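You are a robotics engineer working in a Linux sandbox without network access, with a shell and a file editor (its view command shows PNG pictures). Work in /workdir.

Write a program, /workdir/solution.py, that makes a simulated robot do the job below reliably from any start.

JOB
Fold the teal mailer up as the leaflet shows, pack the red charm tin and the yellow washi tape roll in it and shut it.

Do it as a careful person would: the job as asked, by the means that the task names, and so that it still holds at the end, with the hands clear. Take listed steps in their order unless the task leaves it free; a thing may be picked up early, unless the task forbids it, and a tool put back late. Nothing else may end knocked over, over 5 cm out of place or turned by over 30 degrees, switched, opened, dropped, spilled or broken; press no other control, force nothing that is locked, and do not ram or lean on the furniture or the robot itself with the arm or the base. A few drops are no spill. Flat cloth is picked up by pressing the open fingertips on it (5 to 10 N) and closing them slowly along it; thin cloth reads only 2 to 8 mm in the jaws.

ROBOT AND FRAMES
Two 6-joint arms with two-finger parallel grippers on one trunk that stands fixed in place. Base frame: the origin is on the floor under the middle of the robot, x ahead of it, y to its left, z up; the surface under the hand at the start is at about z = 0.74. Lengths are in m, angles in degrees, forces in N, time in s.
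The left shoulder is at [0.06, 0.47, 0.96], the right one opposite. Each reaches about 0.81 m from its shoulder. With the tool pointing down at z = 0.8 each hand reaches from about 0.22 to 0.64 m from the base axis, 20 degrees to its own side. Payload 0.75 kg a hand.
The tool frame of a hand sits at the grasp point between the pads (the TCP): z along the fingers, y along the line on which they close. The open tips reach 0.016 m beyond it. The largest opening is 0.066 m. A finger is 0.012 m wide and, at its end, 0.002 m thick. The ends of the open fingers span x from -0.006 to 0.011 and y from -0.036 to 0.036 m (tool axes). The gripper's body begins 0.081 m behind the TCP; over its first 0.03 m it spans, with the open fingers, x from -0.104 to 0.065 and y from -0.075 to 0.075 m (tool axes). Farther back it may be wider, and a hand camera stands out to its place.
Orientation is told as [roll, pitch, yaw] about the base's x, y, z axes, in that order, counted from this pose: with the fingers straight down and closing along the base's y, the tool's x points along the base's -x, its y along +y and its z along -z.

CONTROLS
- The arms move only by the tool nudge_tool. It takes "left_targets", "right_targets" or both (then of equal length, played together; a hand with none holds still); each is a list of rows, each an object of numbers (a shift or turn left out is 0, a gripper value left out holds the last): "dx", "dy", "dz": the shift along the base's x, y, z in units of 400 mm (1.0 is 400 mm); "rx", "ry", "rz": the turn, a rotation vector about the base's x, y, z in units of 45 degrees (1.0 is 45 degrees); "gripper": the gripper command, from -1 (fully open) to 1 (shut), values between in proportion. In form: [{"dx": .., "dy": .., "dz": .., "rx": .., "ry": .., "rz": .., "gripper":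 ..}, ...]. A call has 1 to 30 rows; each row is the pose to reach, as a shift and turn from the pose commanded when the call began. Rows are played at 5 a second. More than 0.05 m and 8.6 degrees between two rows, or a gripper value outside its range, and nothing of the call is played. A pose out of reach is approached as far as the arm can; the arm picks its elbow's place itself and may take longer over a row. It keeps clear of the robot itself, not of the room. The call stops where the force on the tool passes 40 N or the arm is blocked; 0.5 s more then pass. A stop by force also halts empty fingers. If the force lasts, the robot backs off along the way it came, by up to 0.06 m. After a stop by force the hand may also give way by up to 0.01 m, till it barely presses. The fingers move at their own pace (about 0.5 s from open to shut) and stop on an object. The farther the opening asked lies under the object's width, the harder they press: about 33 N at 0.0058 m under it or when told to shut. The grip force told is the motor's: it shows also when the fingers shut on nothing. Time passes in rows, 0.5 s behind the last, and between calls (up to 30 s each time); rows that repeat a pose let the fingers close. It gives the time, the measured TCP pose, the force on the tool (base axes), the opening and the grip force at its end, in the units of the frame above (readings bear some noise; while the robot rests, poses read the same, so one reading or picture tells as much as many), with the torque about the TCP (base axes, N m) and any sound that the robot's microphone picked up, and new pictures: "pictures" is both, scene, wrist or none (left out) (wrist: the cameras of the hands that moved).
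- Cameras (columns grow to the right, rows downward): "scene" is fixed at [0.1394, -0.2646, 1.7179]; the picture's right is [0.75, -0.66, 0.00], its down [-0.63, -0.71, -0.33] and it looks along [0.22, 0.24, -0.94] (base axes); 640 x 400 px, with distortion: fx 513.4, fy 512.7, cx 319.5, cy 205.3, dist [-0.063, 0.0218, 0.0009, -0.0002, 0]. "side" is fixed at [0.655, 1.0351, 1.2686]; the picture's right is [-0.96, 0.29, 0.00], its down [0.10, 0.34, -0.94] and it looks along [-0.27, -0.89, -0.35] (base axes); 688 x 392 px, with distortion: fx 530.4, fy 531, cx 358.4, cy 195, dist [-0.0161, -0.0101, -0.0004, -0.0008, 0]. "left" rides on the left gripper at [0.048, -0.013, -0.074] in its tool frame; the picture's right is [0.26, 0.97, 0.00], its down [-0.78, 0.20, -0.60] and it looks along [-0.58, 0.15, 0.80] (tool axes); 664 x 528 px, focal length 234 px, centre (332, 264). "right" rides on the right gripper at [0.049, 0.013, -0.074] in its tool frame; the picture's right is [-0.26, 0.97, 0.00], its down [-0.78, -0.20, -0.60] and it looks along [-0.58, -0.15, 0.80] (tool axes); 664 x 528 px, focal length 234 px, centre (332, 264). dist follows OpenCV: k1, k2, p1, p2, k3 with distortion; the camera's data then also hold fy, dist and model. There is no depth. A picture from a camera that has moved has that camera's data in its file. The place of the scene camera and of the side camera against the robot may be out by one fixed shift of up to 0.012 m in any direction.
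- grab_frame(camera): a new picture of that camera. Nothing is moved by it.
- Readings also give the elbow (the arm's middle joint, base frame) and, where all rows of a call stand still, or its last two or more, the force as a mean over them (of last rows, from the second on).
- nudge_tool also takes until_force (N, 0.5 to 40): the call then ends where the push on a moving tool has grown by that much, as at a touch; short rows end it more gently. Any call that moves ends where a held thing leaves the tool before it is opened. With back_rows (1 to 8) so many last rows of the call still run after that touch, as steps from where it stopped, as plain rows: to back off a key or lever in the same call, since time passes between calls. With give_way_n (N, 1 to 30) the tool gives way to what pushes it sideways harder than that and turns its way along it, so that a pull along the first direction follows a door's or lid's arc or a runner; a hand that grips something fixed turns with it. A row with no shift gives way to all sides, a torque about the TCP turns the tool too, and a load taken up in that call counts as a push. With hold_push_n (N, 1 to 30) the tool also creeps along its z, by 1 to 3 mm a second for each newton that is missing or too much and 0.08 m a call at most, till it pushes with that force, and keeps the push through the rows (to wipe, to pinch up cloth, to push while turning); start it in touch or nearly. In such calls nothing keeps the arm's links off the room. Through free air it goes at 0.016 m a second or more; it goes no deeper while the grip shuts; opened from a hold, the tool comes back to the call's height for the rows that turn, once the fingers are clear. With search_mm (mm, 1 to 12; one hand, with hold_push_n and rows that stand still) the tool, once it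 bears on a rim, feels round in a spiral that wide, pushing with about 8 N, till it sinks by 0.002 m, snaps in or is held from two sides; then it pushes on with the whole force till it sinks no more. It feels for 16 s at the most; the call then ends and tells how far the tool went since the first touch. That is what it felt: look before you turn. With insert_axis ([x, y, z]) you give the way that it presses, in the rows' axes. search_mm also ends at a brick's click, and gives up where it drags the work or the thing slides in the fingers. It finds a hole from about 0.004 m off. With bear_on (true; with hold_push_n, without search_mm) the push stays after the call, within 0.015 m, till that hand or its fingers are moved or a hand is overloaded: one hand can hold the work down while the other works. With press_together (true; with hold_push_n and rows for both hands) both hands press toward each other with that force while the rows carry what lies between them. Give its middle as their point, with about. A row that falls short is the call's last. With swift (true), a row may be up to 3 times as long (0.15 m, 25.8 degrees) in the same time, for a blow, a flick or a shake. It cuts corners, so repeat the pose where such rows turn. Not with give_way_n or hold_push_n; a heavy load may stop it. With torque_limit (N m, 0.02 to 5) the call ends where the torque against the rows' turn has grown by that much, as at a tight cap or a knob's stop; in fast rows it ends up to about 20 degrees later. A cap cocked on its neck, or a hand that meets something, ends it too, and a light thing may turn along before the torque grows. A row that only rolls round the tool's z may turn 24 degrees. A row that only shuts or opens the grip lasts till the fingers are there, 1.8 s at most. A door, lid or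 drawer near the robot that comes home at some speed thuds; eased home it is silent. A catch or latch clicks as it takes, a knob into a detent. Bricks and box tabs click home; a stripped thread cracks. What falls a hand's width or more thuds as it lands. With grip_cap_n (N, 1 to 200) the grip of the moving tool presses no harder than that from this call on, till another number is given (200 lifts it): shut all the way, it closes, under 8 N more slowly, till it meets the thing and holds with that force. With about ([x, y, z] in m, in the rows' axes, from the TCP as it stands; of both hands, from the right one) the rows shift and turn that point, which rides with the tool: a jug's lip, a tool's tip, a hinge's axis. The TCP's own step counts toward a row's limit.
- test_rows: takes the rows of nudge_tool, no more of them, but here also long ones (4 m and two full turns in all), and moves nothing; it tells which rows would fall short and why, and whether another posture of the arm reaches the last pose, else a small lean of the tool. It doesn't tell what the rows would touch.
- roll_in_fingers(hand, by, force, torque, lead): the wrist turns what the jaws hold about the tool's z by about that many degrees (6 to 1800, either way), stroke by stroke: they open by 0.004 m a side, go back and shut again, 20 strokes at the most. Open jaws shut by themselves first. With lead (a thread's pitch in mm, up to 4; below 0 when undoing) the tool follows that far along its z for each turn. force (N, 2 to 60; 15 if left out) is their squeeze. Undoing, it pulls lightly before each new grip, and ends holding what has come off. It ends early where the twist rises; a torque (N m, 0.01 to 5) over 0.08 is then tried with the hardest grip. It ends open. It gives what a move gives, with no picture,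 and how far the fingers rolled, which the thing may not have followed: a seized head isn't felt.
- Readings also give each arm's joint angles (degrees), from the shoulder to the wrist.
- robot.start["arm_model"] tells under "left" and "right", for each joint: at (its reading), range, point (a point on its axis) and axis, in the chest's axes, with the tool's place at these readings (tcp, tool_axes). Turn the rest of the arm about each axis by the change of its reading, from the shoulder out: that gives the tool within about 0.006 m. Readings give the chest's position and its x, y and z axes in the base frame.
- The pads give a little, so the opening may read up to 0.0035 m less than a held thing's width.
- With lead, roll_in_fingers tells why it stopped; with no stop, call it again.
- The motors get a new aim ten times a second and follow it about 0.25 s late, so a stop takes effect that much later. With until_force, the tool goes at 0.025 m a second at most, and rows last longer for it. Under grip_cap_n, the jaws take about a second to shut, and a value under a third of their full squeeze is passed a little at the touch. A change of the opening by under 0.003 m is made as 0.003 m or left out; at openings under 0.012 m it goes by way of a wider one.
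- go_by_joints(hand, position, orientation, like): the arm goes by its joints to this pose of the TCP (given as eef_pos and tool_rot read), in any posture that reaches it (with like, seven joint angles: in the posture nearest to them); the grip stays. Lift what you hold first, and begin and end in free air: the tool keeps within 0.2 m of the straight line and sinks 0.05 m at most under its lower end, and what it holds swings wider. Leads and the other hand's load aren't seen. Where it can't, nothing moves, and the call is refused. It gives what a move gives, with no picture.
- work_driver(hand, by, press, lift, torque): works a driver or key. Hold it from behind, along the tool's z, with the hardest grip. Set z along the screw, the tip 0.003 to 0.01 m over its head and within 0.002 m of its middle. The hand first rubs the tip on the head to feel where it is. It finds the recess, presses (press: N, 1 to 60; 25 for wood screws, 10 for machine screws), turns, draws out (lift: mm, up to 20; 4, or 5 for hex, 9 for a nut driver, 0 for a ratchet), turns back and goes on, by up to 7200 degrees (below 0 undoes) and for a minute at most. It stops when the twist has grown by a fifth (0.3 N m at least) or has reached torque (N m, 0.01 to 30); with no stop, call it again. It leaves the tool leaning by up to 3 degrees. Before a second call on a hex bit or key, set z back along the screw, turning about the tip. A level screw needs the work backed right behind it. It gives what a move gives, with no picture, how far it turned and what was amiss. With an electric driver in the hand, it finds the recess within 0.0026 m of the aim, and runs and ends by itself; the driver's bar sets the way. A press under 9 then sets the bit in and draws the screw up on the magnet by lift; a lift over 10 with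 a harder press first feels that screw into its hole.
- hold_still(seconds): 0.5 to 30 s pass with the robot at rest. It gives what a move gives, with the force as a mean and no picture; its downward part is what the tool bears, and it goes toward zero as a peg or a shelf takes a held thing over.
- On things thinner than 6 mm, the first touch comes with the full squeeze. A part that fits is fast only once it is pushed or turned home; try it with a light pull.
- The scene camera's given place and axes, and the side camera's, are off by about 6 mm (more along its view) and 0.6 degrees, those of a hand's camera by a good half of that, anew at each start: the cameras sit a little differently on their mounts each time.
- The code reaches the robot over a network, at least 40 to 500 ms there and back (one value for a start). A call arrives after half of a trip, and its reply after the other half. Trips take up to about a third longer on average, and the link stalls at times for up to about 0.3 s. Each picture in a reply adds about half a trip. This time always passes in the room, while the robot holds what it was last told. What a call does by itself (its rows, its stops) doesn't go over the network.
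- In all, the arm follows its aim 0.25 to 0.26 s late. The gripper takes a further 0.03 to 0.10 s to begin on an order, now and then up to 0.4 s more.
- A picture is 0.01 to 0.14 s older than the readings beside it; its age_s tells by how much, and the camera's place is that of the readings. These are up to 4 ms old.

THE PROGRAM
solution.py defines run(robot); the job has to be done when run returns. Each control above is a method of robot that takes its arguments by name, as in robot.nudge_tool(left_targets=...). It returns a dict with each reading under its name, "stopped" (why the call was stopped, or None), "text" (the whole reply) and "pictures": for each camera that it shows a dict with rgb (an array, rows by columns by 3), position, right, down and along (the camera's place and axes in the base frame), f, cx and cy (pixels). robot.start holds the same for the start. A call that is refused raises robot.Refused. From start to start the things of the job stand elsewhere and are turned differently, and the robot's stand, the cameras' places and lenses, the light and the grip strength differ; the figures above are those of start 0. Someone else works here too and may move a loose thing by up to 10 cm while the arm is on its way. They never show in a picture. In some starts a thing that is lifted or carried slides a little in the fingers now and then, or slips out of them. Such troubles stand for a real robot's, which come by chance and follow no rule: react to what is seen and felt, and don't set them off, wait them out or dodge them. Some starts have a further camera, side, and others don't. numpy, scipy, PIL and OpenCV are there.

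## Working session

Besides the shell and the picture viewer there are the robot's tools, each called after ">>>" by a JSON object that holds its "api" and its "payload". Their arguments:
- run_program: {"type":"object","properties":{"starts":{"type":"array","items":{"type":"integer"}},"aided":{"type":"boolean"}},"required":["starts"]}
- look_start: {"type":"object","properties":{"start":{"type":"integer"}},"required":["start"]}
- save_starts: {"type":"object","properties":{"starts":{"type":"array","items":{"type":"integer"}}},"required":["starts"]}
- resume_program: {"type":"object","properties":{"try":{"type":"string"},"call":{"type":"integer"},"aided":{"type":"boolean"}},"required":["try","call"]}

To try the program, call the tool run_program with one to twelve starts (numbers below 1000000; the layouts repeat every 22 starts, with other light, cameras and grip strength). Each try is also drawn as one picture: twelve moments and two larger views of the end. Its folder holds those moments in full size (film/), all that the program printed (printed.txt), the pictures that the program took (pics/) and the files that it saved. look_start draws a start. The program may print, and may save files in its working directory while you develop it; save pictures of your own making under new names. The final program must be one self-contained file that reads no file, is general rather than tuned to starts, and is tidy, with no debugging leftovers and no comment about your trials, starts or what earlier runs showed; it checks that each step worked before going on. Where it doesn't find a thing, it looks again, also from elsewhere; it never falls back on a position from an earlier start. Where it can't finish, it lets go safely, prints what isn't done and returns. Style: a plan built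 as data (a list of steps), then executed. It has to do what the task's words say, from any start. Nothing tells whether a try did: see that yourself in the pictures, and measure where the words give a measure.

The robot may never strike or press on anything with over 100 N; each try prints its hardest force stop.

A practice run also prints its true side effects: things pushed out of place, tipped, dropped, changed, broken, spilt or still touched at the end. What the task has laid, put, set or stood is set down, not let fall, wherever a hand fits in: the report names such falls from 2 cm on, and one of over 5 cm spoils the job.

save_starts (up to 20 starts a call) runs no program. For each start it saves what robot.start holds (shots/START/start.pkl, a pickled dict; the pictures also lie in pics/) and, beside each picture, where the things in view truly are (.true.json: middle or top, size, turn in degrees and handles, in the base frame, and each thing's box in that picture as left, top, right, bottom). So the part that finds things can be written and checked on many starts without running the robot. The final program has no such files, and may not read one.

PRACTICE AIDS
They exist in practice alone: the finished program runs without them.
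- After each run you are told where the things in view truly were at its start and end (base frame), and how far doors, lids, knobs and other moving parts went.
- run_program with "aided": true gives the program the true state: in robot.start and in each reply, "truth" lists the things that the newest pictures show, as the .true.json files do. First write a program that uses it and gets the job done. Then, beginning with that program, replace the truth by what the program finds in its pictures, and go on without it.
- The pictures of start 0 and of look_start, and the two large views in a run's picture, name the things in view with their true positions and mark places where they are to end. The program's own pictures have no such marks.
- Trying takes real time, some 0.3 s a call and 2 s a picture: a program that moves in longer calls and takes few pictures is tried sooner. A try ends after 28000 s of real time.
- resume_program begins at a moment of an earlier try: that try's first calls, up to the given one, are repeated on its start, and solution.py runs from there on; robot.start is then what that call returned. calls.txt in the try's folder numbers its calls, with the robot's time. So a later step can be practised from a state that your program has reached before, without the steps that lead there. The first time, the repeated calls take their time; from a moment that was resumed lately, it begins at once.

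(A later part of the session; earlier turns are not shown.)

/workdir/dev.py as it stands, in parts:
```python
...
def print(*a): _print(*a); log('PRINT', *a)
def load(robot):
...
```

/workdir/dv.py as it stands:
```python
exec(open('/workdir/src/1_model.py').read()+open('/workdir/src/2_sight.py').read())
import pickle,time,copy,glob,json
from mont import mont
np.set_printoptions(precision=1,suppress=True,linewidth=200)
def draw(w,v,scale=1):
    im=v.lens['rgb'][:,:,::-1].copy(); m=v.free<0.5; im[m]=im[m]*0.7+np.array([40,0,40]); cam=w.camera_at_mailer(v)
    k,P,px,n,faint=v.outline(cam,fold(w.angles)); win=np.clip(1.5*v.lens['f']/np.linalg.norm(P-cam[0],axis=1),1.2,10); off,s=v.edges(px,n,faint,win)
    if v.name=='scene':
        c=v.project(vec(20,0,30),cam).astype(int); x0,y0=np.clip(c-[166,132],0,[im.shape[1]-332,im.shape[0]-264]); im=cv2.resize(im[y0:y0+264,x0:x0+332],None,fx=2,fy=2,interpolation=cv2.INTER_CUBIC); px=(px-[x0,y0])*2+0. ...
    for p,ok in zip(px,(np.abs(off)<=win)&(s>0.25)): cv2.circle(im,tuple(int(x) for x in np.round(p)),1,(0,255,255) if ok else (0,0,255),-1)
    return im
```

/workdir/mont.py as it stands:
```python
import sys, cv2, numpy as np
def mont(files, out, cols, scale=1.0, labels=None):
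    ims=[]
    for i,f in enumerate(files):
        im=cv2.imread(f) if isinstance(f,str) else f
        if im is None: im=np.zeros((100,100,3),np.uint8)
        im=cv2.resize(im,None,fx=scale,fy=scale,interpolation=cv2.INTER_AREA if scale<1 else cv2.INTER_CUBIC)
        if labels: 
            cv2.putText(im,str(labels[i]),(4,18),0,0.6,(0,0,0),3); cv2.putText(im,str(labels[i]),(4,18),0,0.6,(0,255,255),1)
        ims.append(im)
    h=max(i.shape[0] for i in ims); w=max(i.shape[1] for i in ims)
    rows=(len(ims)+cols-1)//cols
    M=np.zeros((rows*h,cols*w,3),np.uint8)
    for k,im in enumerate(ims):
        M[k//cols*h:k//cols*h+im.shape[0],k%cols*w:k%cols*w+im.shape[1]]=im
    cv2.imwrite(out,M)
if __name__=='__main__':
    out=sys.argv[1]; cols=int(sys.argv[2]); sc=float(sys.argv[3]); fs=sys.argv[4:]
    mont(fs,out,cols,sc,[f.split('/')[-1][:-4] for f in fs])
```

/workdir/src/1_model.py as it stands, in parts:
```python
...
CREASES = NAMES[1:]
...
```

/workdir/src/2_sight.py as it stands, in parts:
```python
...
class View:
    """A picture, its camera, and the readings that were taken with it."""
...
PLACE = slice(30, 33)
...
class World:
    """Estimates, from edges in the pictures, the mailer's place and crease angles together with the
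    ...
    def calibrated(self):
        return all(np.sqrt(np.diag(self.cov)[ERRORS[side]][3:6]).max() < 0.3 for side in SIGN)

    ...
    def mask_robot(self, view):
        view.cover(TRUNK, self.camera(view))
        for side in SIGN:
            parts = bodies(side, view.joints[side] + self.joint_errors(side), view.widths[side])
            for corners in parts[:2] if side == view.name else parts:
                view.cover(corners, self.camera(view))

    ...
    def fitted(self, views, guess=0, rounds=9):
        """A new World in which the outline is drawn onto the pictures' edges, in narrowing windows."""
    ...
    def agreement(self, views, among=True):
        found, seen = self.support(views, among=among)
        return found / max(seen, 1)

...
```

```bash
cd /workdir; sed -i 's/\[ERRORS\[side\]\]\[3:6\]).max() < 0.3 for/[ERRORS[side]][3:5]).max() < 0.35 for/' src/2_sight.py
cat >> dv.py <<'E'
def looks(run): return pickle.load(open(f'/workdir/runs/{run}/looks.pkl','rb'))
def world_of(d): w=World(); w.__dict__.update(copy.deepcopy(d)); return w
def views_of(run,L,w):
    V=[]
    for v in L['views']:
        f=sorted(glob.glob(f"/workdir/runs/{run}/pics/*_{v['name']}.png"),key=lambda f:abs(int(f.split('/')[-1].split('_')[0])-v['n']))[0]
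        V.append(View(v['name'],{**v['read'],'pictures':{v['name']:{**v['lens'],'rgb':cv2.imread(f)[:,:,::-1]}}})); w.mask_robot(V[-1])
    return V
def true_place(L): m=L['truth']['teal mailer']; return np.r_[np.array(m['centre'][:2])*1000,(m['yaw']+180)%180-90]
E
cat > t.py <<'E'
from dv import *
ims=[]
for run in ('054_start19','054_start0','054_start7'):
    L=looks(run)[:10]; w=world_of(L[-1]['after']); V=sum([views_of(run,l,w) for l in L[1:]],[])
    w0=World(); w0.state[PLACE]=w.place; w0.doubt=dict.fromkeys(CREASES,0.05); 
    a=w0.fitted(V,w.state-w0.state); a=w0.fitted(V,a.state-w0.state)
    print(run,a.place-true_place(L[0]),np.array([a.agreement([v]) for v in V])*100,'\n',a.state[:30])
    if run[-1]=='7': ims+=[draw(a,v) for v in (V[0],V[2],V[3],V[6],V[7],V[9])]
mont(ims,'v/m.png',3,0.7)
E
OMP_NUM_THREADS=1 python3 t.py; ls runs/054_start7/pics | head -8 | tr '\n' ' '
```

```text
054_start19 [-2.4 -1.8  0.7] [91.  82.4  1.9  0.8 79.3  6.8  1.6  0.  76.9 86.1  1.1] 
 [-0.5 -0.2 -0.1  1.1  1.5  2.   1.4  2.3  1.2  0.2 -0.2 -0.2 -0.3 -0.6  0.1 -1.8 -0.   0.5  2.5 -1.5  0.1  0.1 -0.2  0.1 -3.2 -1.6 12.  -0.3 -0.   0.9]
054_start0 [-3.4  6.9 -0.2] [87.8 88.6  0.   1.5 85.2  1.2  2.1  1.5 82.5 74.8  0. ] 
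 [ 0.3  0.1  0.  -3.2  2.4  0.9 -2.6  1.1  1.7  0.  -0.1 -0.1  0.3  0.6 -0.1  1.4 -1.4 -0.5 -1.3 -0.7  1.9  0.  -0.2 -0.  -0.8  1.4  2.1  0.2 -0.   0.2]
054_start7 [ 9.2  3.8 -0.7] [82.   1.7  3.1  4.5 80.6 19.2  0.   0.2 84.4 76.5  3.8] 
 [ 1.2  0.3  0.1 -3.6 -2.5 -0.1  0.8  0.7  2.9 -0.8  0.4 -0.  -0.3  0.5 -0.5  1.3  0.  -3.1 -5.   1.9  1.9 -0.  -0.3 -0.3 -6.2 -1.8 15.5  0.4  0.  -0.5]
000_left.json 000_left.png 000_right.json 000_right.png 000_scene.json 000_scene.png 000_side.json 000_side.png 
```

View /workdir/v/m.png

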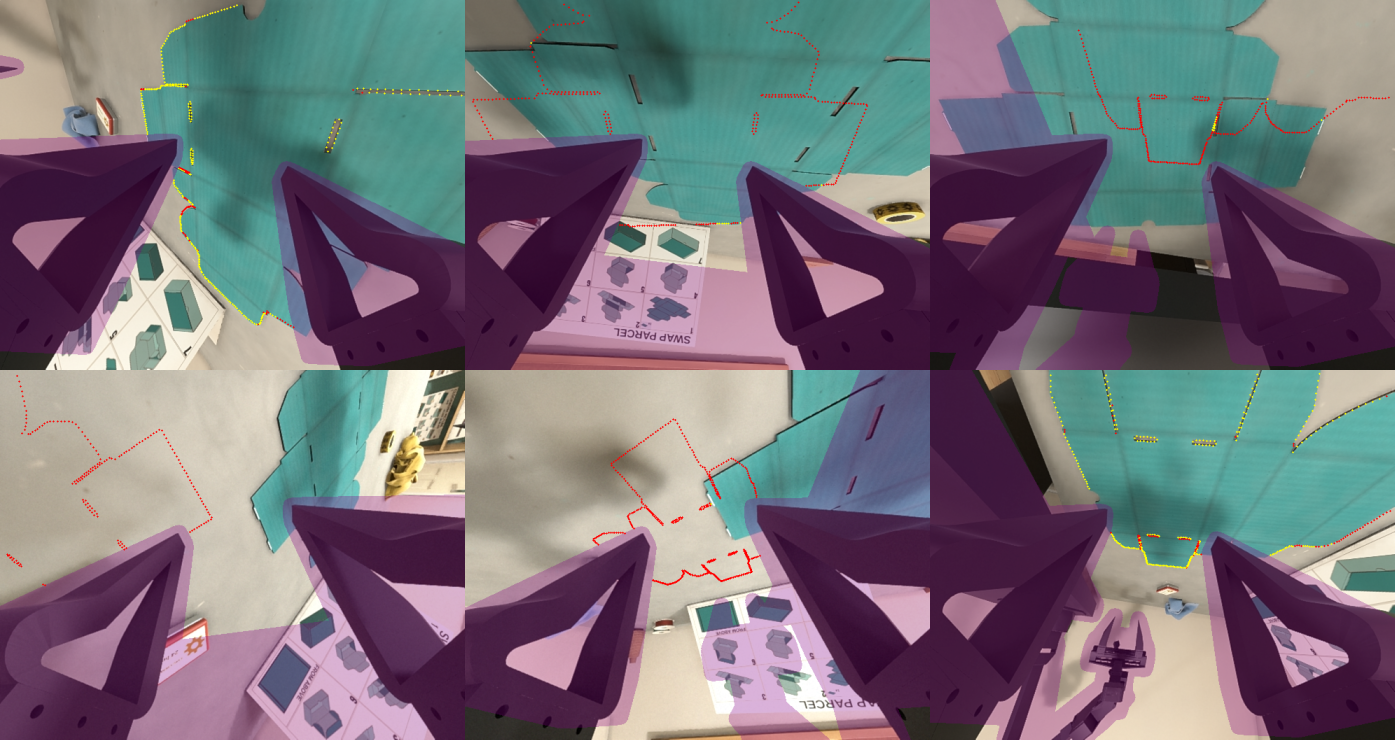

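```bash
cd /workdir && ls && wc -l src/*.py dev.py cfg.py dv.py && cat cfg.py && cat src/1_model.py
```

```text
an4.py
an5.py
an6.py
an7.py
an8.py
an9.py
build.py
cfg.py
dev.py
dry.py
dv.py
e30.py
e31.py
e32.py
e33.py
e34.py
e35.py
e36.py
e37.py
geo.py
hand.py
kin.py
kinlib.py
lib4.py
model.py
mont.py
old
opt.py
pics
res.py
runs
shots
smoke.py
solution.py
src
start0
steps.py
t.py
util.py
v
vis0.py
  264 src/1_model.py
  306 src/2_sight.py
  218 src/3_motion.py
  515 src/4_steps.py
   77 src/5_plan.py
   87 dev.py
    1 cfg.py
   20 dv.py
 1488 total
D.guard=True; D.stop=7
"""Folds a die-cut mailer, packs a tin and a tape roll in it and shuts it.

Lengths are in mm, angles in degrees, forces in N, moments in N m. The mailer's frame lies on the
table under the middle of its floor: u towards the lid, v to the left, z up.
"""
import re
from collections import namedtuple
from contextlib import suppress
from copy import deepcopy
from dataclasses import dataclass, field, replace
from functools import partial
from typing import Callable

import cv2
import numpy as np
from scipy.linalg import block_diag
from scipy.ndimage import gaussian_filter1d
from scipy.spatial import ConvexHull
from scipy.spatial.transform import Rotation

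# ---------------------------------------------------------------- geometry

X, Y, Z = np.eye(3)
DOWN = np.diag([-1.0, 1.0, -1.0])
TABLE = 740.0


class Failed(Exception):
    """A step did not go as planned."""


def vec(*values):
    return np.array(values, float)


def cos(angle):
    return np.cos(np.radians(angle))


def sin(angle):
    return np.sin(np.radians(angle))


def wrap(angle):
    return (angle + 180) % 360 - 180


def rot(axis, angle=1.0):
    return cv2.Rodrigues(np.asarray(axis, float) * np.radians(angle))[0]


def turn_between(start, end):
    return Rotation.from_matrix(end @ start.T).as_rotvec(degrees=True)


def tool(towards, tilt, spin=0):
    """Axes of a hand that is spun about the vertical and then leans towards an azimuth."""
    return rot(rot(Z, towards) @ Y, tilt) @ rot(Z, spin) @ DOWN


def leaning(towards, tilt, spin=0):
    """Like tool, with the spin counted from where the jaws close in the plane of the lean."""
    return tool(towards, tilt, towards - 90 + spin)


# ---------------------------------------------------------------- the arms

SIGN = {"left": 1, "right": -1}
UPPER_ARM, FOREARM, WRIST, ELBOW_RISE = 305.9, 300.3, 199.7, 11.31
FINGERTIP = vec(2, 0, 16)
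WIDE = 66.0
STIFFNESS = vec(78, 180, 300, 50, 80, 15)


def shoulder(side):
    return vec(60, 470 * SIGN[side], 960)


def chain(side, q):
    """The joints' axes, a point on each, and the tool's place and axes."""
    s, root = -SIGN[side], shoulder(side)
    waist = rot(Z, s * q[0])
    elbow = root + waist @ rot(Y, q[1] + ELBOW_RISE) @ Z * UPPER_ARM
    forearm = waist @ rot(Y, q[1] + q[2])
    wrist = elbow + forearm[:, 2] * FOREARM
    rolled = forearm @ rot(Z, s * q[3])
    bent = rolled @ rot(Y, q[4])
    axes = np.array([s * Z, waist[:, 1], waist[:, 1], s * forearm[:, 2], rolled[:, 1], s * bent[:, 2]])
    points = np.array([root, root, elbow, wrist, wrist, wrist])
    return axes, points, wrist + WRIST * bent[:, 2], bent @ rot(Z, s * q[5])


def forward(side, q):
    return chain(side, q)[2:]


def postures(side, p, R):
    """The two sets of joint angles, wrist plain and flipped, that reach a pose."""
    s, w = -SIGN[side], p - WRIST * R[:, 2] - shoulder(side)
    d = min(np.linalg.norm(w), UPPER_ARM + FOREARM - 1e-3)
    heading, slope = np.degrees([np.arctan2(w[1], w[0]), np.arctan2(np.hypot(w[0], w[1]), w[2])])
    upper = slope - np.degrees(np.arccos((UPPER_ARM**2 + d**2 - FOREARM**2) / (2 * UPPER_ARM * d)))
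    lower = slope + np.degrees(np.arccos((FOREARM**2 + d**2 - UPPER_ARM**2) / (2 * FOREARM * d)))
    hand = (rot(Z, heading) @ rot(Y, lower)).T @ R
    roll, bend, twist = Rotation.from_matrix(hand).as_euler("ZYZ", degrees=True)
    q = vec(s * heading, upper - ELBOW_RISE, lower - upper + ELBOW_RISE, s * roll, bend, s * twist)
    return q, wrap(q * [1, 1, 1, 1, -1, 1] + [0, 0, 0, 180, 0, 180])


def inverse(side, p, R, near):
    return min((near + wrap(q - near) for q in postures(side, p, R)), key=lambda q: np.abs(q - near).sum())


def slack(side, q):
    """How far each joint sags under the arm's weight, and its dead band."""
    axes, points, _, R = chain(side, q)

    def lever(arm):
        return (np.cross(arm / 1000, -Z) * axes).sum(1)

    sag = (lever(points[2] - points) * [0, 2.09, 0, 0, 0, 0] + lever(points[3] - points) * [0, 1.48, 1.59, 0, 0, 0]
           + lever(R[:, 2] * 100) * [0, 2.1, 1.26, 5.07, 2.44, 0])
    return sag, vec(0.14, 0.28 + 0.45 * sag[1], 0.37, 0.19, 0.22, 0.15)


def bending(side, q, load):
    """How far the soft joints give under a load: force, moment and its point in the tool's frame."""
    axes, points, p, R = chain(side, q)
    torques = np.cross(axes, (p + R @ load[6:] - points) / 1000) @ load[:3] + axes @ load[3:6]
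    return np.degrees(torques / STIFFNESS)


def cuboid(xs, ys, zs):
    return np.array([(x, y, z) for x in xs for y in ys for z in zs], float)


TRUNK = cuboid((0, 183), (-600, 600), (780, 833))


def bodies(side, q, width):
    """Corners of convex bodies that enclose the two fingers, the gripper and the arm."""
    _, points, p, R = chain(side, q)
    a = width / 2
    fingers = [np.vstack([cuboid((-3, 7), (s * a, s * (a + 2)), (16,)),
                          cuboid((-28, 23), (s * (a + 4), s * (a + 31)), (-45, -60))]) for s in (1, -1)]
    gripper = [cuboid((-34, 24), (-75, 75), (-100, -60)), cuboid((-30, 30), (-30, 30), (-215, -81)),
               cuboid((-108, -30), (-25, 25), (-148, -98)), cuboid((25, 68), (-28, 28), (-95, -62))]
    joint = 50 * np.vstack([np.eye(3), -np.eye(3)])
    return [part @ R.T + p for part in fingers + gripper] + [np.vstack([joint + points[k], joint + points[k + 1]]) for k in (1, 2)]


# ---------------------------------------------------------------- the mailer

@dataclass
class Panel:
    parent: str
    pivot: tuple
    axis: np.ndarray
    corners: list
    creased: tuple


def die_cut():
    """The flat blank. A panel's `creased` numbers the sides that are creases, not cuts."""
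    def mirrored(half):
        return half + [(u, -v) for u, v in half[::-1]]

    panels = {
        "floor": Panel(None, None, None, mirrored([(-56.5, 88.2), (56.5, 88.2)]), (0, 1, 2, 3)),
        "front": Panel("floor", (-56.5, 0), Y, mirrored([(-56.5, 85), (-115, 85)]), (0, 2, 3)),
        "back": Panel("floor", (56.5, 0), -Y, mirrored([(56.5, 85), (115.5, 85)]), (0, 1, 2, 3)),
        "lid": Panel("back", (115.5, 0), -Y, mirrored([(115.5, 77), (225.3, 77)]), (0, 1, 2, 3)),
        "tuck": Panel("lid", (225.3, 0), -Y, mirrored([(225.3, 73), (261, 72.5), (271, 66.8), (276, 59), (277.8, 52)]), (9,)),
    }
    ear = [(59.1, 85), (59.1, 134), (63, 137.3), (96.7, 137.3), (110.2, 113.6), (112.7, 85)]
    wing = [(117, 77), (118, 87), (125, 99.5), (141, 114.8), (167, 128.6), (199, 128), (217.6, 77)]
    for side, s in SIGN.items():
        for name, parent, corners, creased in (
                ("front ear", "front", [(-u, v) for u, v in ear], (5,)),
                ("back ear", "back", ear, (5,)),
                ("outer", "floor", [(-57.2, 88.2), (57.2, 88.2), (57.2, 147.3), (-57.2, 147.3)], (0, 2)),
                ("top", f"{side} outer", [(-53.2, 147.3), (53.2, 147.3), (53.2, 154.1), (-53.2, 154.1)], (0, 2)),
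                ("inner", f"{side} top", [(-53, 154.1), (53, 154.1), (50.7, 211.5), (-50.7, 211.5)], (0,)),
                ("wing", "lid", wing, (6,))):
            panels[f"{side} {name}"] = Panel(parent, (0, s * corners[0][1]), s * X, [(u, s * v) for u, v in corners], creased)
    return panels


PANELS = die_cut()
NAMES = list(PANELS)
CREASES = NAMES[1:]
CARD = 3.0


def fold(angles):
    """Each panel's turn and shift from its place in the flat blank."""
    frames = {"floor": (np.eye(3), np.zeros(3))}
    for name in CREASES:
        panel = PANELS[name]
        (R, t), turn, pivot = frames[panel.parent], rot(panel.axis, angles[name]), vec(*panel.pivot, CARD / 2)
        frames[name] = R @ turn, R @ (pivot - turn @ pivot) + t
    return frames


def carried_by(name):
    return [name] + [n for child in CREASES if PANELS[child].parent == name for n in carried_by(child)]


def outline_points(spacing=3.5):
    """Points along the panels' sides and the floor's slots: place, outward direction, panel, on a crease."""
    rows = []
    for k, (name, panel) in enumerate(PANELS.items()):
        corners = np.array(panel.corners)
        for i, (a, b) in enumerate(zip(corners, np.roll(corners, -1, 0))):
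            length = np.linalg.norm(b - a)
            out = vec(b[1] - a[1], a[0] - b[0]) / length
            out *= np.sign(out @ (a - corners.mean(0)))
            count = max(int(length / spacing), 1)
            for p in a + (b - a) * (np.arange(count)[:, None] + 0.5) / count:
                in_thumb_notch = name == "front" and i == 1 and abs(p[1]) < 13
                if not in_thumb_notch:
                    rows.append(([*p, CARD / 2], [*out, 0], k, i in panel.creased))
    slot = [((u, v), (0, out)) for u in np.arange(21, 40, spacing) for v, out in ((80.9, 1), (85, -1))]
    slot += [((18.1, 83), (1, 0)), ((40.7, 83), (-1, 0))]
    for flip in ((1, 1), (1, -1), (-1, 1), (-1, -1)):
        rows += [([*np.multiply(p, flip), CARD / 2], [*np.multiply(out, flip), 0], 0, False) for p, out in slot]
    return [np.array(column) for column in zip(*rows)]


EDGE_POINT, EDGE_OUT, EDGE_PANEL, EDGE_CREASED = outline_points()
EDGE_MOVED = {name: np.isin(EDGE_PANEL, [NAMES.index(n) for n in carried_by(name)]) for name in CREASES}
SLABS = [np.unique(ConvexHull([(u, v, z) for u, v in panel.corners for z in (0.2, CARD - 0.2)]).equations.round(5), axis=0)
         for panel in PANELS.values()]


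def first_hit(frames, eye, points, own=-1):
    """For each ray from the eye to a point, the share of the way at which it enters a panel."""
    first = np.full(len(points), np.inf)
    for k, (faces, (R, t)) in enumerate(zip(SLABS, frames.values())):
        normals = faces[:, :3] @ R.T
        rate = normals @ (points - eye).T + 1e-9
        share = -(normals @ (eye - t) + faces[:, 3])[:, None] / rate
        enters, leaves = np.where(rate < 0, share, 0).max(0), np.where(rate > 0, share, np.inf).min(0)
        first = np.where((enters < leaves) & (own != k), np.minimum(first, enters), first)
    return first


# ---------------------------------------------------------------- the things to pack

@dataclass(frozen=True)
class Thing:
    """Its top face is a rounded rectangle with a coloured rim; `colour` weighs red, green and blue."""
    name: str
    half: tuple
    rounding: float
    rim: float
    height: float
    colour: tuple


TIN = Thing("red charm tin", (35, 23), 1, 4, 18, (1, -1, 0))
TAPE = Thing("yellow washi tape roll", (0, 0), 24.5, 8.5, 16, (0, 1, -1))
```

```bash
cd /workdir && cat src/2_sight.py
```

```text
# ---------------------------------------------------------------- pictures

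def joints_read(reply, side):
    R = Rotation.from_euler("xyz", reply[f"{side}_tool_rot"], degrees=True).as_matrix() @ DOWN
    return inverse(side, np.array(reply[f"{side}_eef_pos"]) * 1000, R, np.delete(reply[f"{side}_joint angles"], 2))


class View:
    """A picture, its camera, and the readings that were taken with it."""

    def __init__(self, name, reply):
        self.name, self.lens = name, reply["pictures"][name]
        self.joints = {side: joints_read(reply, side) for side in SIGN}
        self.widths = {side: reply[f"{side}_width"] * 1000 for side in SIGN}
        self.eye = np.array(self.lens["position"]) * 1000
        self.axes = Rotation.from_matrix(np.array([self.lens[k] for k in ("right", "down", "along")]).T).as_matrix()
        self.rgb = cv2.GaussianBlur(self.lens["rgb"].astype(np.float32), (0, 0), 0.7)
        red, green = self.rgb[..., 0], self.rgb[..., 1]
        self.teal = np.minimum((green - red) / (green + red + 16), 0.45)
        self.tone = np.log(green + 8)
        self.free = np.ones_like(green)
        self.tint = np.median(self.rgb[(self.teal < 0.05) & (green > 70)], axis=0)

    def project(self, points, camera):
        eye, axes = camera
        lens, d = self.lens, (points - eye) @ axes
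        x, y = (d[..., k] / np.maximum(d[..., 2], 1e-3) for k in (0, 1))
        if "dist" in lens:
            k1, k2, p1, p2, k3 = lens["dist"]
            r2 = np.minimum(x * x + y * y, 1.5)
            scale = 1 + r2 * (k1 + r2 * (k2 + r2 * k3))
            x, y = x * scale + 2 * p1 * x * y + p2 * (r2 + 2 * x * x), y * scale + p1 * (r2 + 2 * y * y) + 2 * p2 * x * y
        return np.stack([lens["f"] * x + lens["cx"], lens.get("fy", lens["f"]) * y + lens["cy"]], -1)

    def cover(self, corners, camera):
        """Marks the pixels that a convex body hides."""
        share = np.linspace(0, 1, 12)[:, None, None, None]
        points = (corners[:, None] * share + corners * (1 - share)).reshape(-1, 3)
        points = points[(points - camera[0]) @ camera[1][:, 2] > 6]
        if len(points) > 2:
            hull = cv2.convexHull(np.clip(self.project(points, camera), -4000, 4000).astype(np.int32))
            cv2.fillConvexPoly(self.free, hull, 0)
            cv2.polylines(self.free, [hull], True, 0, 20 if self.name in SIGN else 5)

    def outline(self, camera, frames, among=True):
        """The outline points in sight: their numbers, places, pixels, outward normals, and whether
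        they only show as one shade of teal against another."""
        eye, axes = camera
        R, t = (np.array(part)[EDGE_PANEL] for part in zip(*frames.values()))
        points, out = np.einsum("nij,nj->ni", R, EDGE_POINT) + t, np.einsum("nij,nj->ni", R, EDGE_OUT)
        distance = np.linalg.norm(eye - points, axis=1)
        back = (eye - points) / distance[:, None]
        facing = (R[:, :, 2] * back).sum(1)
        points += R[:, :, 2] * np.sign(facing)[:, None] * CARD / 2
        pixels = self.project(points, camera)
        inside = ((pixels > 2) & (pixels < np.array(self.free.shape[::-1]) - 3)).all(1)
        k = np.flatnonzero(among & inside & (np.abs(facing) > 0.1) & ((points - eye) @ axes[:, 2] > 15))
        k = k[self.free[pixels[k, 1].astype(int), pixels[k, 0].astype(int)] > 0]
        k = k[first_hit(frames, eye, points[k] - out[k], EDGE_PANEL[k]) > 0.995]
        beyond = points[k] + out[k] * (3.5 / np.maximum(np.abs(facing[k]), 0.3))[:, None]
        backed = np.isfinite(first_hit(frames, eye, beyond))
        cut_shows = (out[k] * back[k]).sum(1) * CARD * self.lens["f"] / distance[k] > 1
        usable = ~(EDGE_CREASED[k] & backed)
        k, faint = k[usable], (backed & ~cut_shows)[usable]
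        along = self.project(points[k] + np.cross(R[k, :, 2], out[k]), camera) - pixels[k]
        normals = along[:, ::-1] * [1, -1] / np.linalg.norm(along, axis=1)[:, None]
        normals *= np.sign(((self.project(points[k] + out[k], camera) - pixels[k]) * normals).sum(1))[:, None]
        return k, points[k], pixels[k], normals, faint

    def edges(self, pixels, normals, faint, windows):
        """Offset and strength (0 to 1) of the likeliest edge across each outline point."""
        if len(pixels) == 0:
            return np.zeros(0), np.zeros(0)
        blur = np.clip(np.median(windows) / 4, 0.6, 4)
        half = int(4 * windows.max() + 6 * blur)
        offsets = np.arange(-half, half + 1) / 2
        grid = (pixels[:, None] + normals[:, None] * offsets[:, None]).astype(np.float32)

        def profile(image):
            return cv2.remap(image, grid, None, cv2.INTER_LINEAR, borderMode=cv2.BORDER_REPLICATE)

        def rise(image):
            return gaussian_filter1d(profile(image), 2 * blur, axis=1, order=1, mode="nearest") * 5 * np.hypot(blur, 1)

        response = -rise(self.teal) / 0.3
        response = np.where(faint[:, None], np.maximum(0.7 * response, np.minimum(2 * np.abs(rise(self.tone)), 0.7)), response)
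        peak = (response >= np.roll(response, 1, 1)) & (response >= np.roll(response, -1, 1)) & (profile(self.free) > 0.99)
        strength = np.clip((response - 0.15) / 0.6, 0, 1) * peak
        best = (strength * np.exp(-0.5 * (offsets / (1.3 * windows[:, None])) ** 2)).argmax(1)
        return offsets[best], strength[np.arange(len(best)), best]


# ---------------------------------------------------------------- what is known of the world

ERRORS = {"left": slice(0, 12), "right": slice(12, 24), "scene": slice(24, 30)}
PLACE = slice(30, 33)
KNOWN = 33
Sighting = namedtuple("Sighting", "likeness place yaw")


class World:
    """Estimates, from edges in the pictures, the mailer's place and crease angles together with the
    errors of the arms' joint readings and of the cameras' mounts."""

    def __init__(self):
        arm = [0.8, 0.8, 0.8, 1.5, 1.5, 1.5] + [3] * 3 + [0.4] * 3
        self.state = np.zeros(KNOWN)
        self.state[PLACE] = 330, 0, 0
        self.cov = np.diag(np.square(arm + arm + [9] * 3 + [0.6] * 3 + [14, 14, 3]))
        self.angles = dict.fromkeys(CREASES, 0.0)
        self.doubt = dict.fromkeys(CREASES, 0.5)

    @property
    def place(self):
        return self.state[PLACE]

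    @property
    def calibrated(self):
        return all(np.sqrt(np.diag(self.cov)[ERRORS[side]][3:5]).max() < 0.35 for side in SIGN)

    def frame(self, state=None):
        x, y, yaw = (self.state if state is None else state)[PLACE]
        return vec(x, y, TABLE), rot(Z, yaw)

    def joint_errors(self, side):
        return self.state[ERRORS[side]][:6]

    def camera(self, view, state=None):
        """The camera's true place and axes in the base frame."""
        errors = (self.state if state is None else state)[ERRORS[view.name]]
        if view.name not in SIGN:
            return view.eye + errors[:3], rot(errors[3:]) @ view.axes
        q = view.joints[view.name]
        (p_read, R_read), (p, R) = forward(view.name, q), forward(view.name, q + errors[:6])
        return p + R @ (R_read.T @ (view.eye - p_read) + errors[6:9]), R @ rot(errors[9:]) @ R_read.T @ view.axes

    def camera_at_mailer(self, view, state=None):
        (origin, R), (eye, axes) = self.frame(state), self.camera(view, state)
        return R.T @ (eye - origin), R.T @ axes

    def mask_robot(self, view):
        view.cover(TRUNK, self.camera(view))
        for side in SIGN:
            parts = bodies(side, view.joints[side] + self.joint_errors(side), view.widths[side])
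            for corners in parts[:2] if side == view.name else parts:
                view.cover(corners, self.camera(view))

    def loosen(self, shift, turn):
        """Allows for the mailer having moved."""
        self.cov[PLACE, PLACE] += np.diag(np.square([shift, shift, turn]))

    def suppose(self, place):
        self.state[PLACE] = place
        self.loosen(10, 4)

    def expect(self, angles, doubt=10):
        self.angles.update(angles)
        self.doubt.update(dict.fromkeys(angles, doubt))

    def camera_slopes(self, view):
        """How the camera shifts and turns against the mailer with each unknown."""
        eye, axes = self.camera_at_mailer(view)
        slopes = np.zeros((6, KNOWN))
        for k in np.r_[ERRORS[view.name], PLACE]:
            moved_eye, moved_axes = self.camera_at_mailer(view, self.state + 0.01 * np.eye(KNOWN)[k])
            slopes[:, k] = np.r_[moved_eye - eye, turn_between(axes, moved_axes)] / 0.01
        return slopes

    def fitted(self, views, guess=0, rounds=9):
        """A new World in which the outline is drawn onto the pictures' edges, in narrowing windows."""
        jitter = [[0.6] * 3 + [0.15] * 3 if view.name in SIGN else [0.2] * 3 + [0.02] * 3 for view in views]
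        start = np.r_[self.state, [self.angles[name] for name in CREASES], np.zeros(6 * len(views))]
        spread = block_diag(self.cov, np.diag(np.square(np.r_[[self.doubt[name] for name in CREASES], np.ravel(jitter)])))
        prior, x, creases = np.linalg.inv(spread), start.copy(), slice(KNOWN, KNOWN + len(CREASES))
        slopes = [self.camera_slopes(view) for view in views]
        x[:KNOWN] += guess
        for _ in range(rounds):
            frames, rows = fold(dict(zip(CREASES, x[creases]))), []
            for i, view in enumerate(views):
                own = slice(creases.stop + 6 * i, creases.stop + 6 * i + 6)
                eye, axes = self.camera_at_mailer(view, x)
                camera = eye + x[own][:3], rot(x[own][3:]) @ axes
                k, points, pixels, normals, faint = view.outline(camera, frames)
                pull = (((view.project(points + 0.1 * np.eye(3)[:, None], camera) - pixels) * normals).sum(2) / 0.1).T
                J = np.zeros((len(k), len(x)))
                J[:, own] = -np.c_[pull, np.radians(np.cross(points - camera[0], pull))]
                J[:, :KNOWN] = J[:, own] @ slopes[i]
                for column, name in enumerate(CREASES, KNOWN):
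                    (R, t), panel = frames[name], PANELS[name]
                    swing = np.cross(R @ panel.axis, points - R @ [*panel.pivot, CARD / 2] - t)
                    J[:, column] = np.radians((swing * pull).sum(1)) * EDGE_MOVED[name][k]
                windows = np.clip(1.3 * np.sqrt((J @ spread * J).sum(1)), 1.3, 24)
                rows.append((J, windows, *view.edges(pixels, normals, faint, windows)))
            J, windows, offsets, strength = (np.concatenate(column) for column in zip(*rows))
            step = np.zeros(len(x))
            for _ in range(4):
                weights = strength / (1 + ((offsets - J @ step) / (0.6 * windows)) ** 2) ** 2 / (8 * np.maximum(0.4 * windows, 1) ** 2)
                cov = np.linalg.inv(J.T * weights @ J + prior)
                step = cov @ (J.T @ (weights * offsets) - prior @ (x - start))
            x += step
            spread = 0.45 * spread + 0.55 * cov
        world = World()
        world.state, world.cov = x[:KNOWN], cov[:KNOWN, :KNOWN]
        world.angles, world.doubt = dict(zip(CREASES, x[creases])), dict(zip(CREASES, np.sqrt(np.diag(cov)[creases])))
        return world

    def support(self, views, angles=None, among=True, within=1.5):
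        """How many of the outline points in sight lie on an edge, and how many are in sight."""
        frames, found, seen = fold(angles or self.angles), 0, 0
        for view in views:
            camera = self.camera_at_mailer(view)
            k, points, pixels, normals, faint = view.outline(camera, frames, among)
            windows = np.clip(within * view.lens["f"] / np.linalg.norm(points - camera[0], axis=1), 1.2, 10)
            offsets, strength = view.edges(pixels, normals, faint, windows)
            found += (np.minimum(2 * strength, 1) * (np.abs(offsets) <= windows)).sum()
            seen += len(k)
        return found, seen

    def agreement(self, views, among=True):
        found, seen = self.support(views, among=among)
        return found / max(seen, 1)

    def merit(self, views, **options):
        found, seen = self.support(views, **options)
        return found - 0.45 * seen

    def scan(self, views, name):
        """The angle of one crease, out of its whole range, that the pictures bear out best."""
        return max(np.arange(0, 125, 4.0), key=lambda angle: self.merit(
            views, angles={**self.angles, name: angle}, among=EDGE_MOVED[name], within=2.5))

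    def search(self, view, turns):
        """Moves the mailer to where its silhouette covers the most teal of the scene picture."""
        camera, frames = self.camera(view), fold(self.angles)
        score = cv2.resize(np.clip((view.teal - 0.14) * 12, -1, 1) * view.free, None, fx=0.5, fy=0.5, interpolation=cv2.INTER_AREA)
        shapes = [np.c_[PANELS[name].corners, np.full(len(PANELS[name].corners), CARD)] @ R.T + t for name, (R, t) in frames.items()]
        for turns in (turns, np.arange(-6, 7, 2)):
            origin, matches = self.frame()[0], []
            middle = view.project(origin, camera)
            for yaw in self.place[2] + turns:
                stamp = np.zeros((241, 241), np.float32)
                for shape in shapes:
                    pixels = (view.project(shape @ rot(Z, yaw).T + origin, camera) - middle) / 2 + 120
                    cv2.fillConvexPoly(stamp, np.round(pixels).astype(np.int32), 1)
                _, best, _, at = cv2.minMaxLoc(cv2.filter2D(score, -1, stamp, borderType=cv2.BORDER_CONSTANT))
                matches.append((best, yaw, at))
            _, yaw, at = max(matches)
            ray = camera[1] @ [(2 * at[0] - view.lens["cx"]) / view.lens["f"], (2 * at[1] - view.lens["cy"]) / view.lens["f"], 1]
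            self.state[PLACE] = *(camera[0] + ray * (TABLE - camera[0][2]) / ray[2])[:2], wrap(yaw)

    def rescanned(self, views, creases):
        world = deepcopy(self)
        for name in creases:
            world.expect({name: world.scan(views, name)}, 4)
        return world

    def revised(self, views, creases=()):
        """The best fit to new pictures. It allows for the named creases standing quite otherwise than
        expected and, while the fit is poor, for the mailer or a camera being far from its place."""
        def best(worlds):
            return max(worlds, key=lambda world: world.merit(views))

        def poor(world):
            return any(found < 0.5 * seen - 10 for found, seen in (world.support([view]) for view in views))

        start, world = self, self.fitted(views)
        if poor(world) and views[0].name == "scene":
            moved = deepcopy(self)
            moved.search(views[0], np.arange(-48, 49, 8))
            moved.loosen(10, 3)
            moved = moved.fitted(views[:1])
            world, start = max((world, self), (moved.fitted(views), moved), key=lambda pair: pair[0].merit(views))
        for guess in np.random.default_rng(0).multivariate_normal(np.zeros(KNOWN), start.cov, 12):
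            if poor(world):
                world = best([world, start.fitted(views, guess)])
        if creases:
            scanned = world.rescanned(views, creases)
            start = deepcopy(start)
            start.expect({name: scanned.angles[name] for name in creases}, 5)
            world = best([world, start.fitted(views, world.state - start.state)])
        return world

    def match(self, view, thing, middle, span, scale, yaws):
        """Where the thing's top face best matches the picture, seen from above: likeness, place, yaw."""
        xs, ys = (np.arange(c - s, c + s, scale) for c, s in zip(middle, span))
        plane = np.stack(np.broadcast_arrays(xs[:, None], ys, TABLE + thing.height), -1)
        grid = view.project(plane, self.camera(view)).astype(np.float32)
        free = cv2.remap(view.free, grid, None, cv2.INTER_LINEAR)
        colour = np.maximum(cv2.remap(view.rgb, grid, None, cv2.INTER_LINEAR) / view.tint @ thing.colour, 0) * free
        reach = int((np.hypot(*thing.half) + thing.rounding + 3) / scale)
        offsets, matches = np.moveaxis(np.mgrid[-reach:reach + 1, -reach:reach + 1], 0, -1) * scale, []
        for yaw in yaws:
            beyond = np.abs(offsets @ rot(Z, yaw)[:2, :2]) - thing.half
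            depth = thing.rounding - np.linalg.norm(np.maximum(beyond, 0), axis=-1) - np.minimum(beyond.max(-1), 0)
            stamp = cv2.GaussianBlur(((depth > 0) & (depth < thing.rim)).astype(np.float32), (0, 0), 1.5 / scale)
            stamp -= stamp.mean()
            mean, square = (cv2.blur(image, stamp.shape) for image in (colour, colour**2))
            likeness = cv2.filter2D(colour, -1, stamp / stamp.std() / stamp.size) / np.sqrt(square - mean**2 + 4e-4)
            _, best, _, (j, i) = cv2.minMaxLoc(likeness)
            matches.append((best, (xs[i], ys[j]), yaw))
        return max(matches)

    def spot(self, view, thing):
        yaws = np.arange(-90, 90, 9) if any(thing.half) else [0]
        _, place, yaw = self.match(view, thing, (380, 0), (280, 620), 2, yaws)
        return Sighting(*self.match(view, thing, place, (60, 60), 0.5, yaw + np.arange(-6, 7, 1.5)))
```

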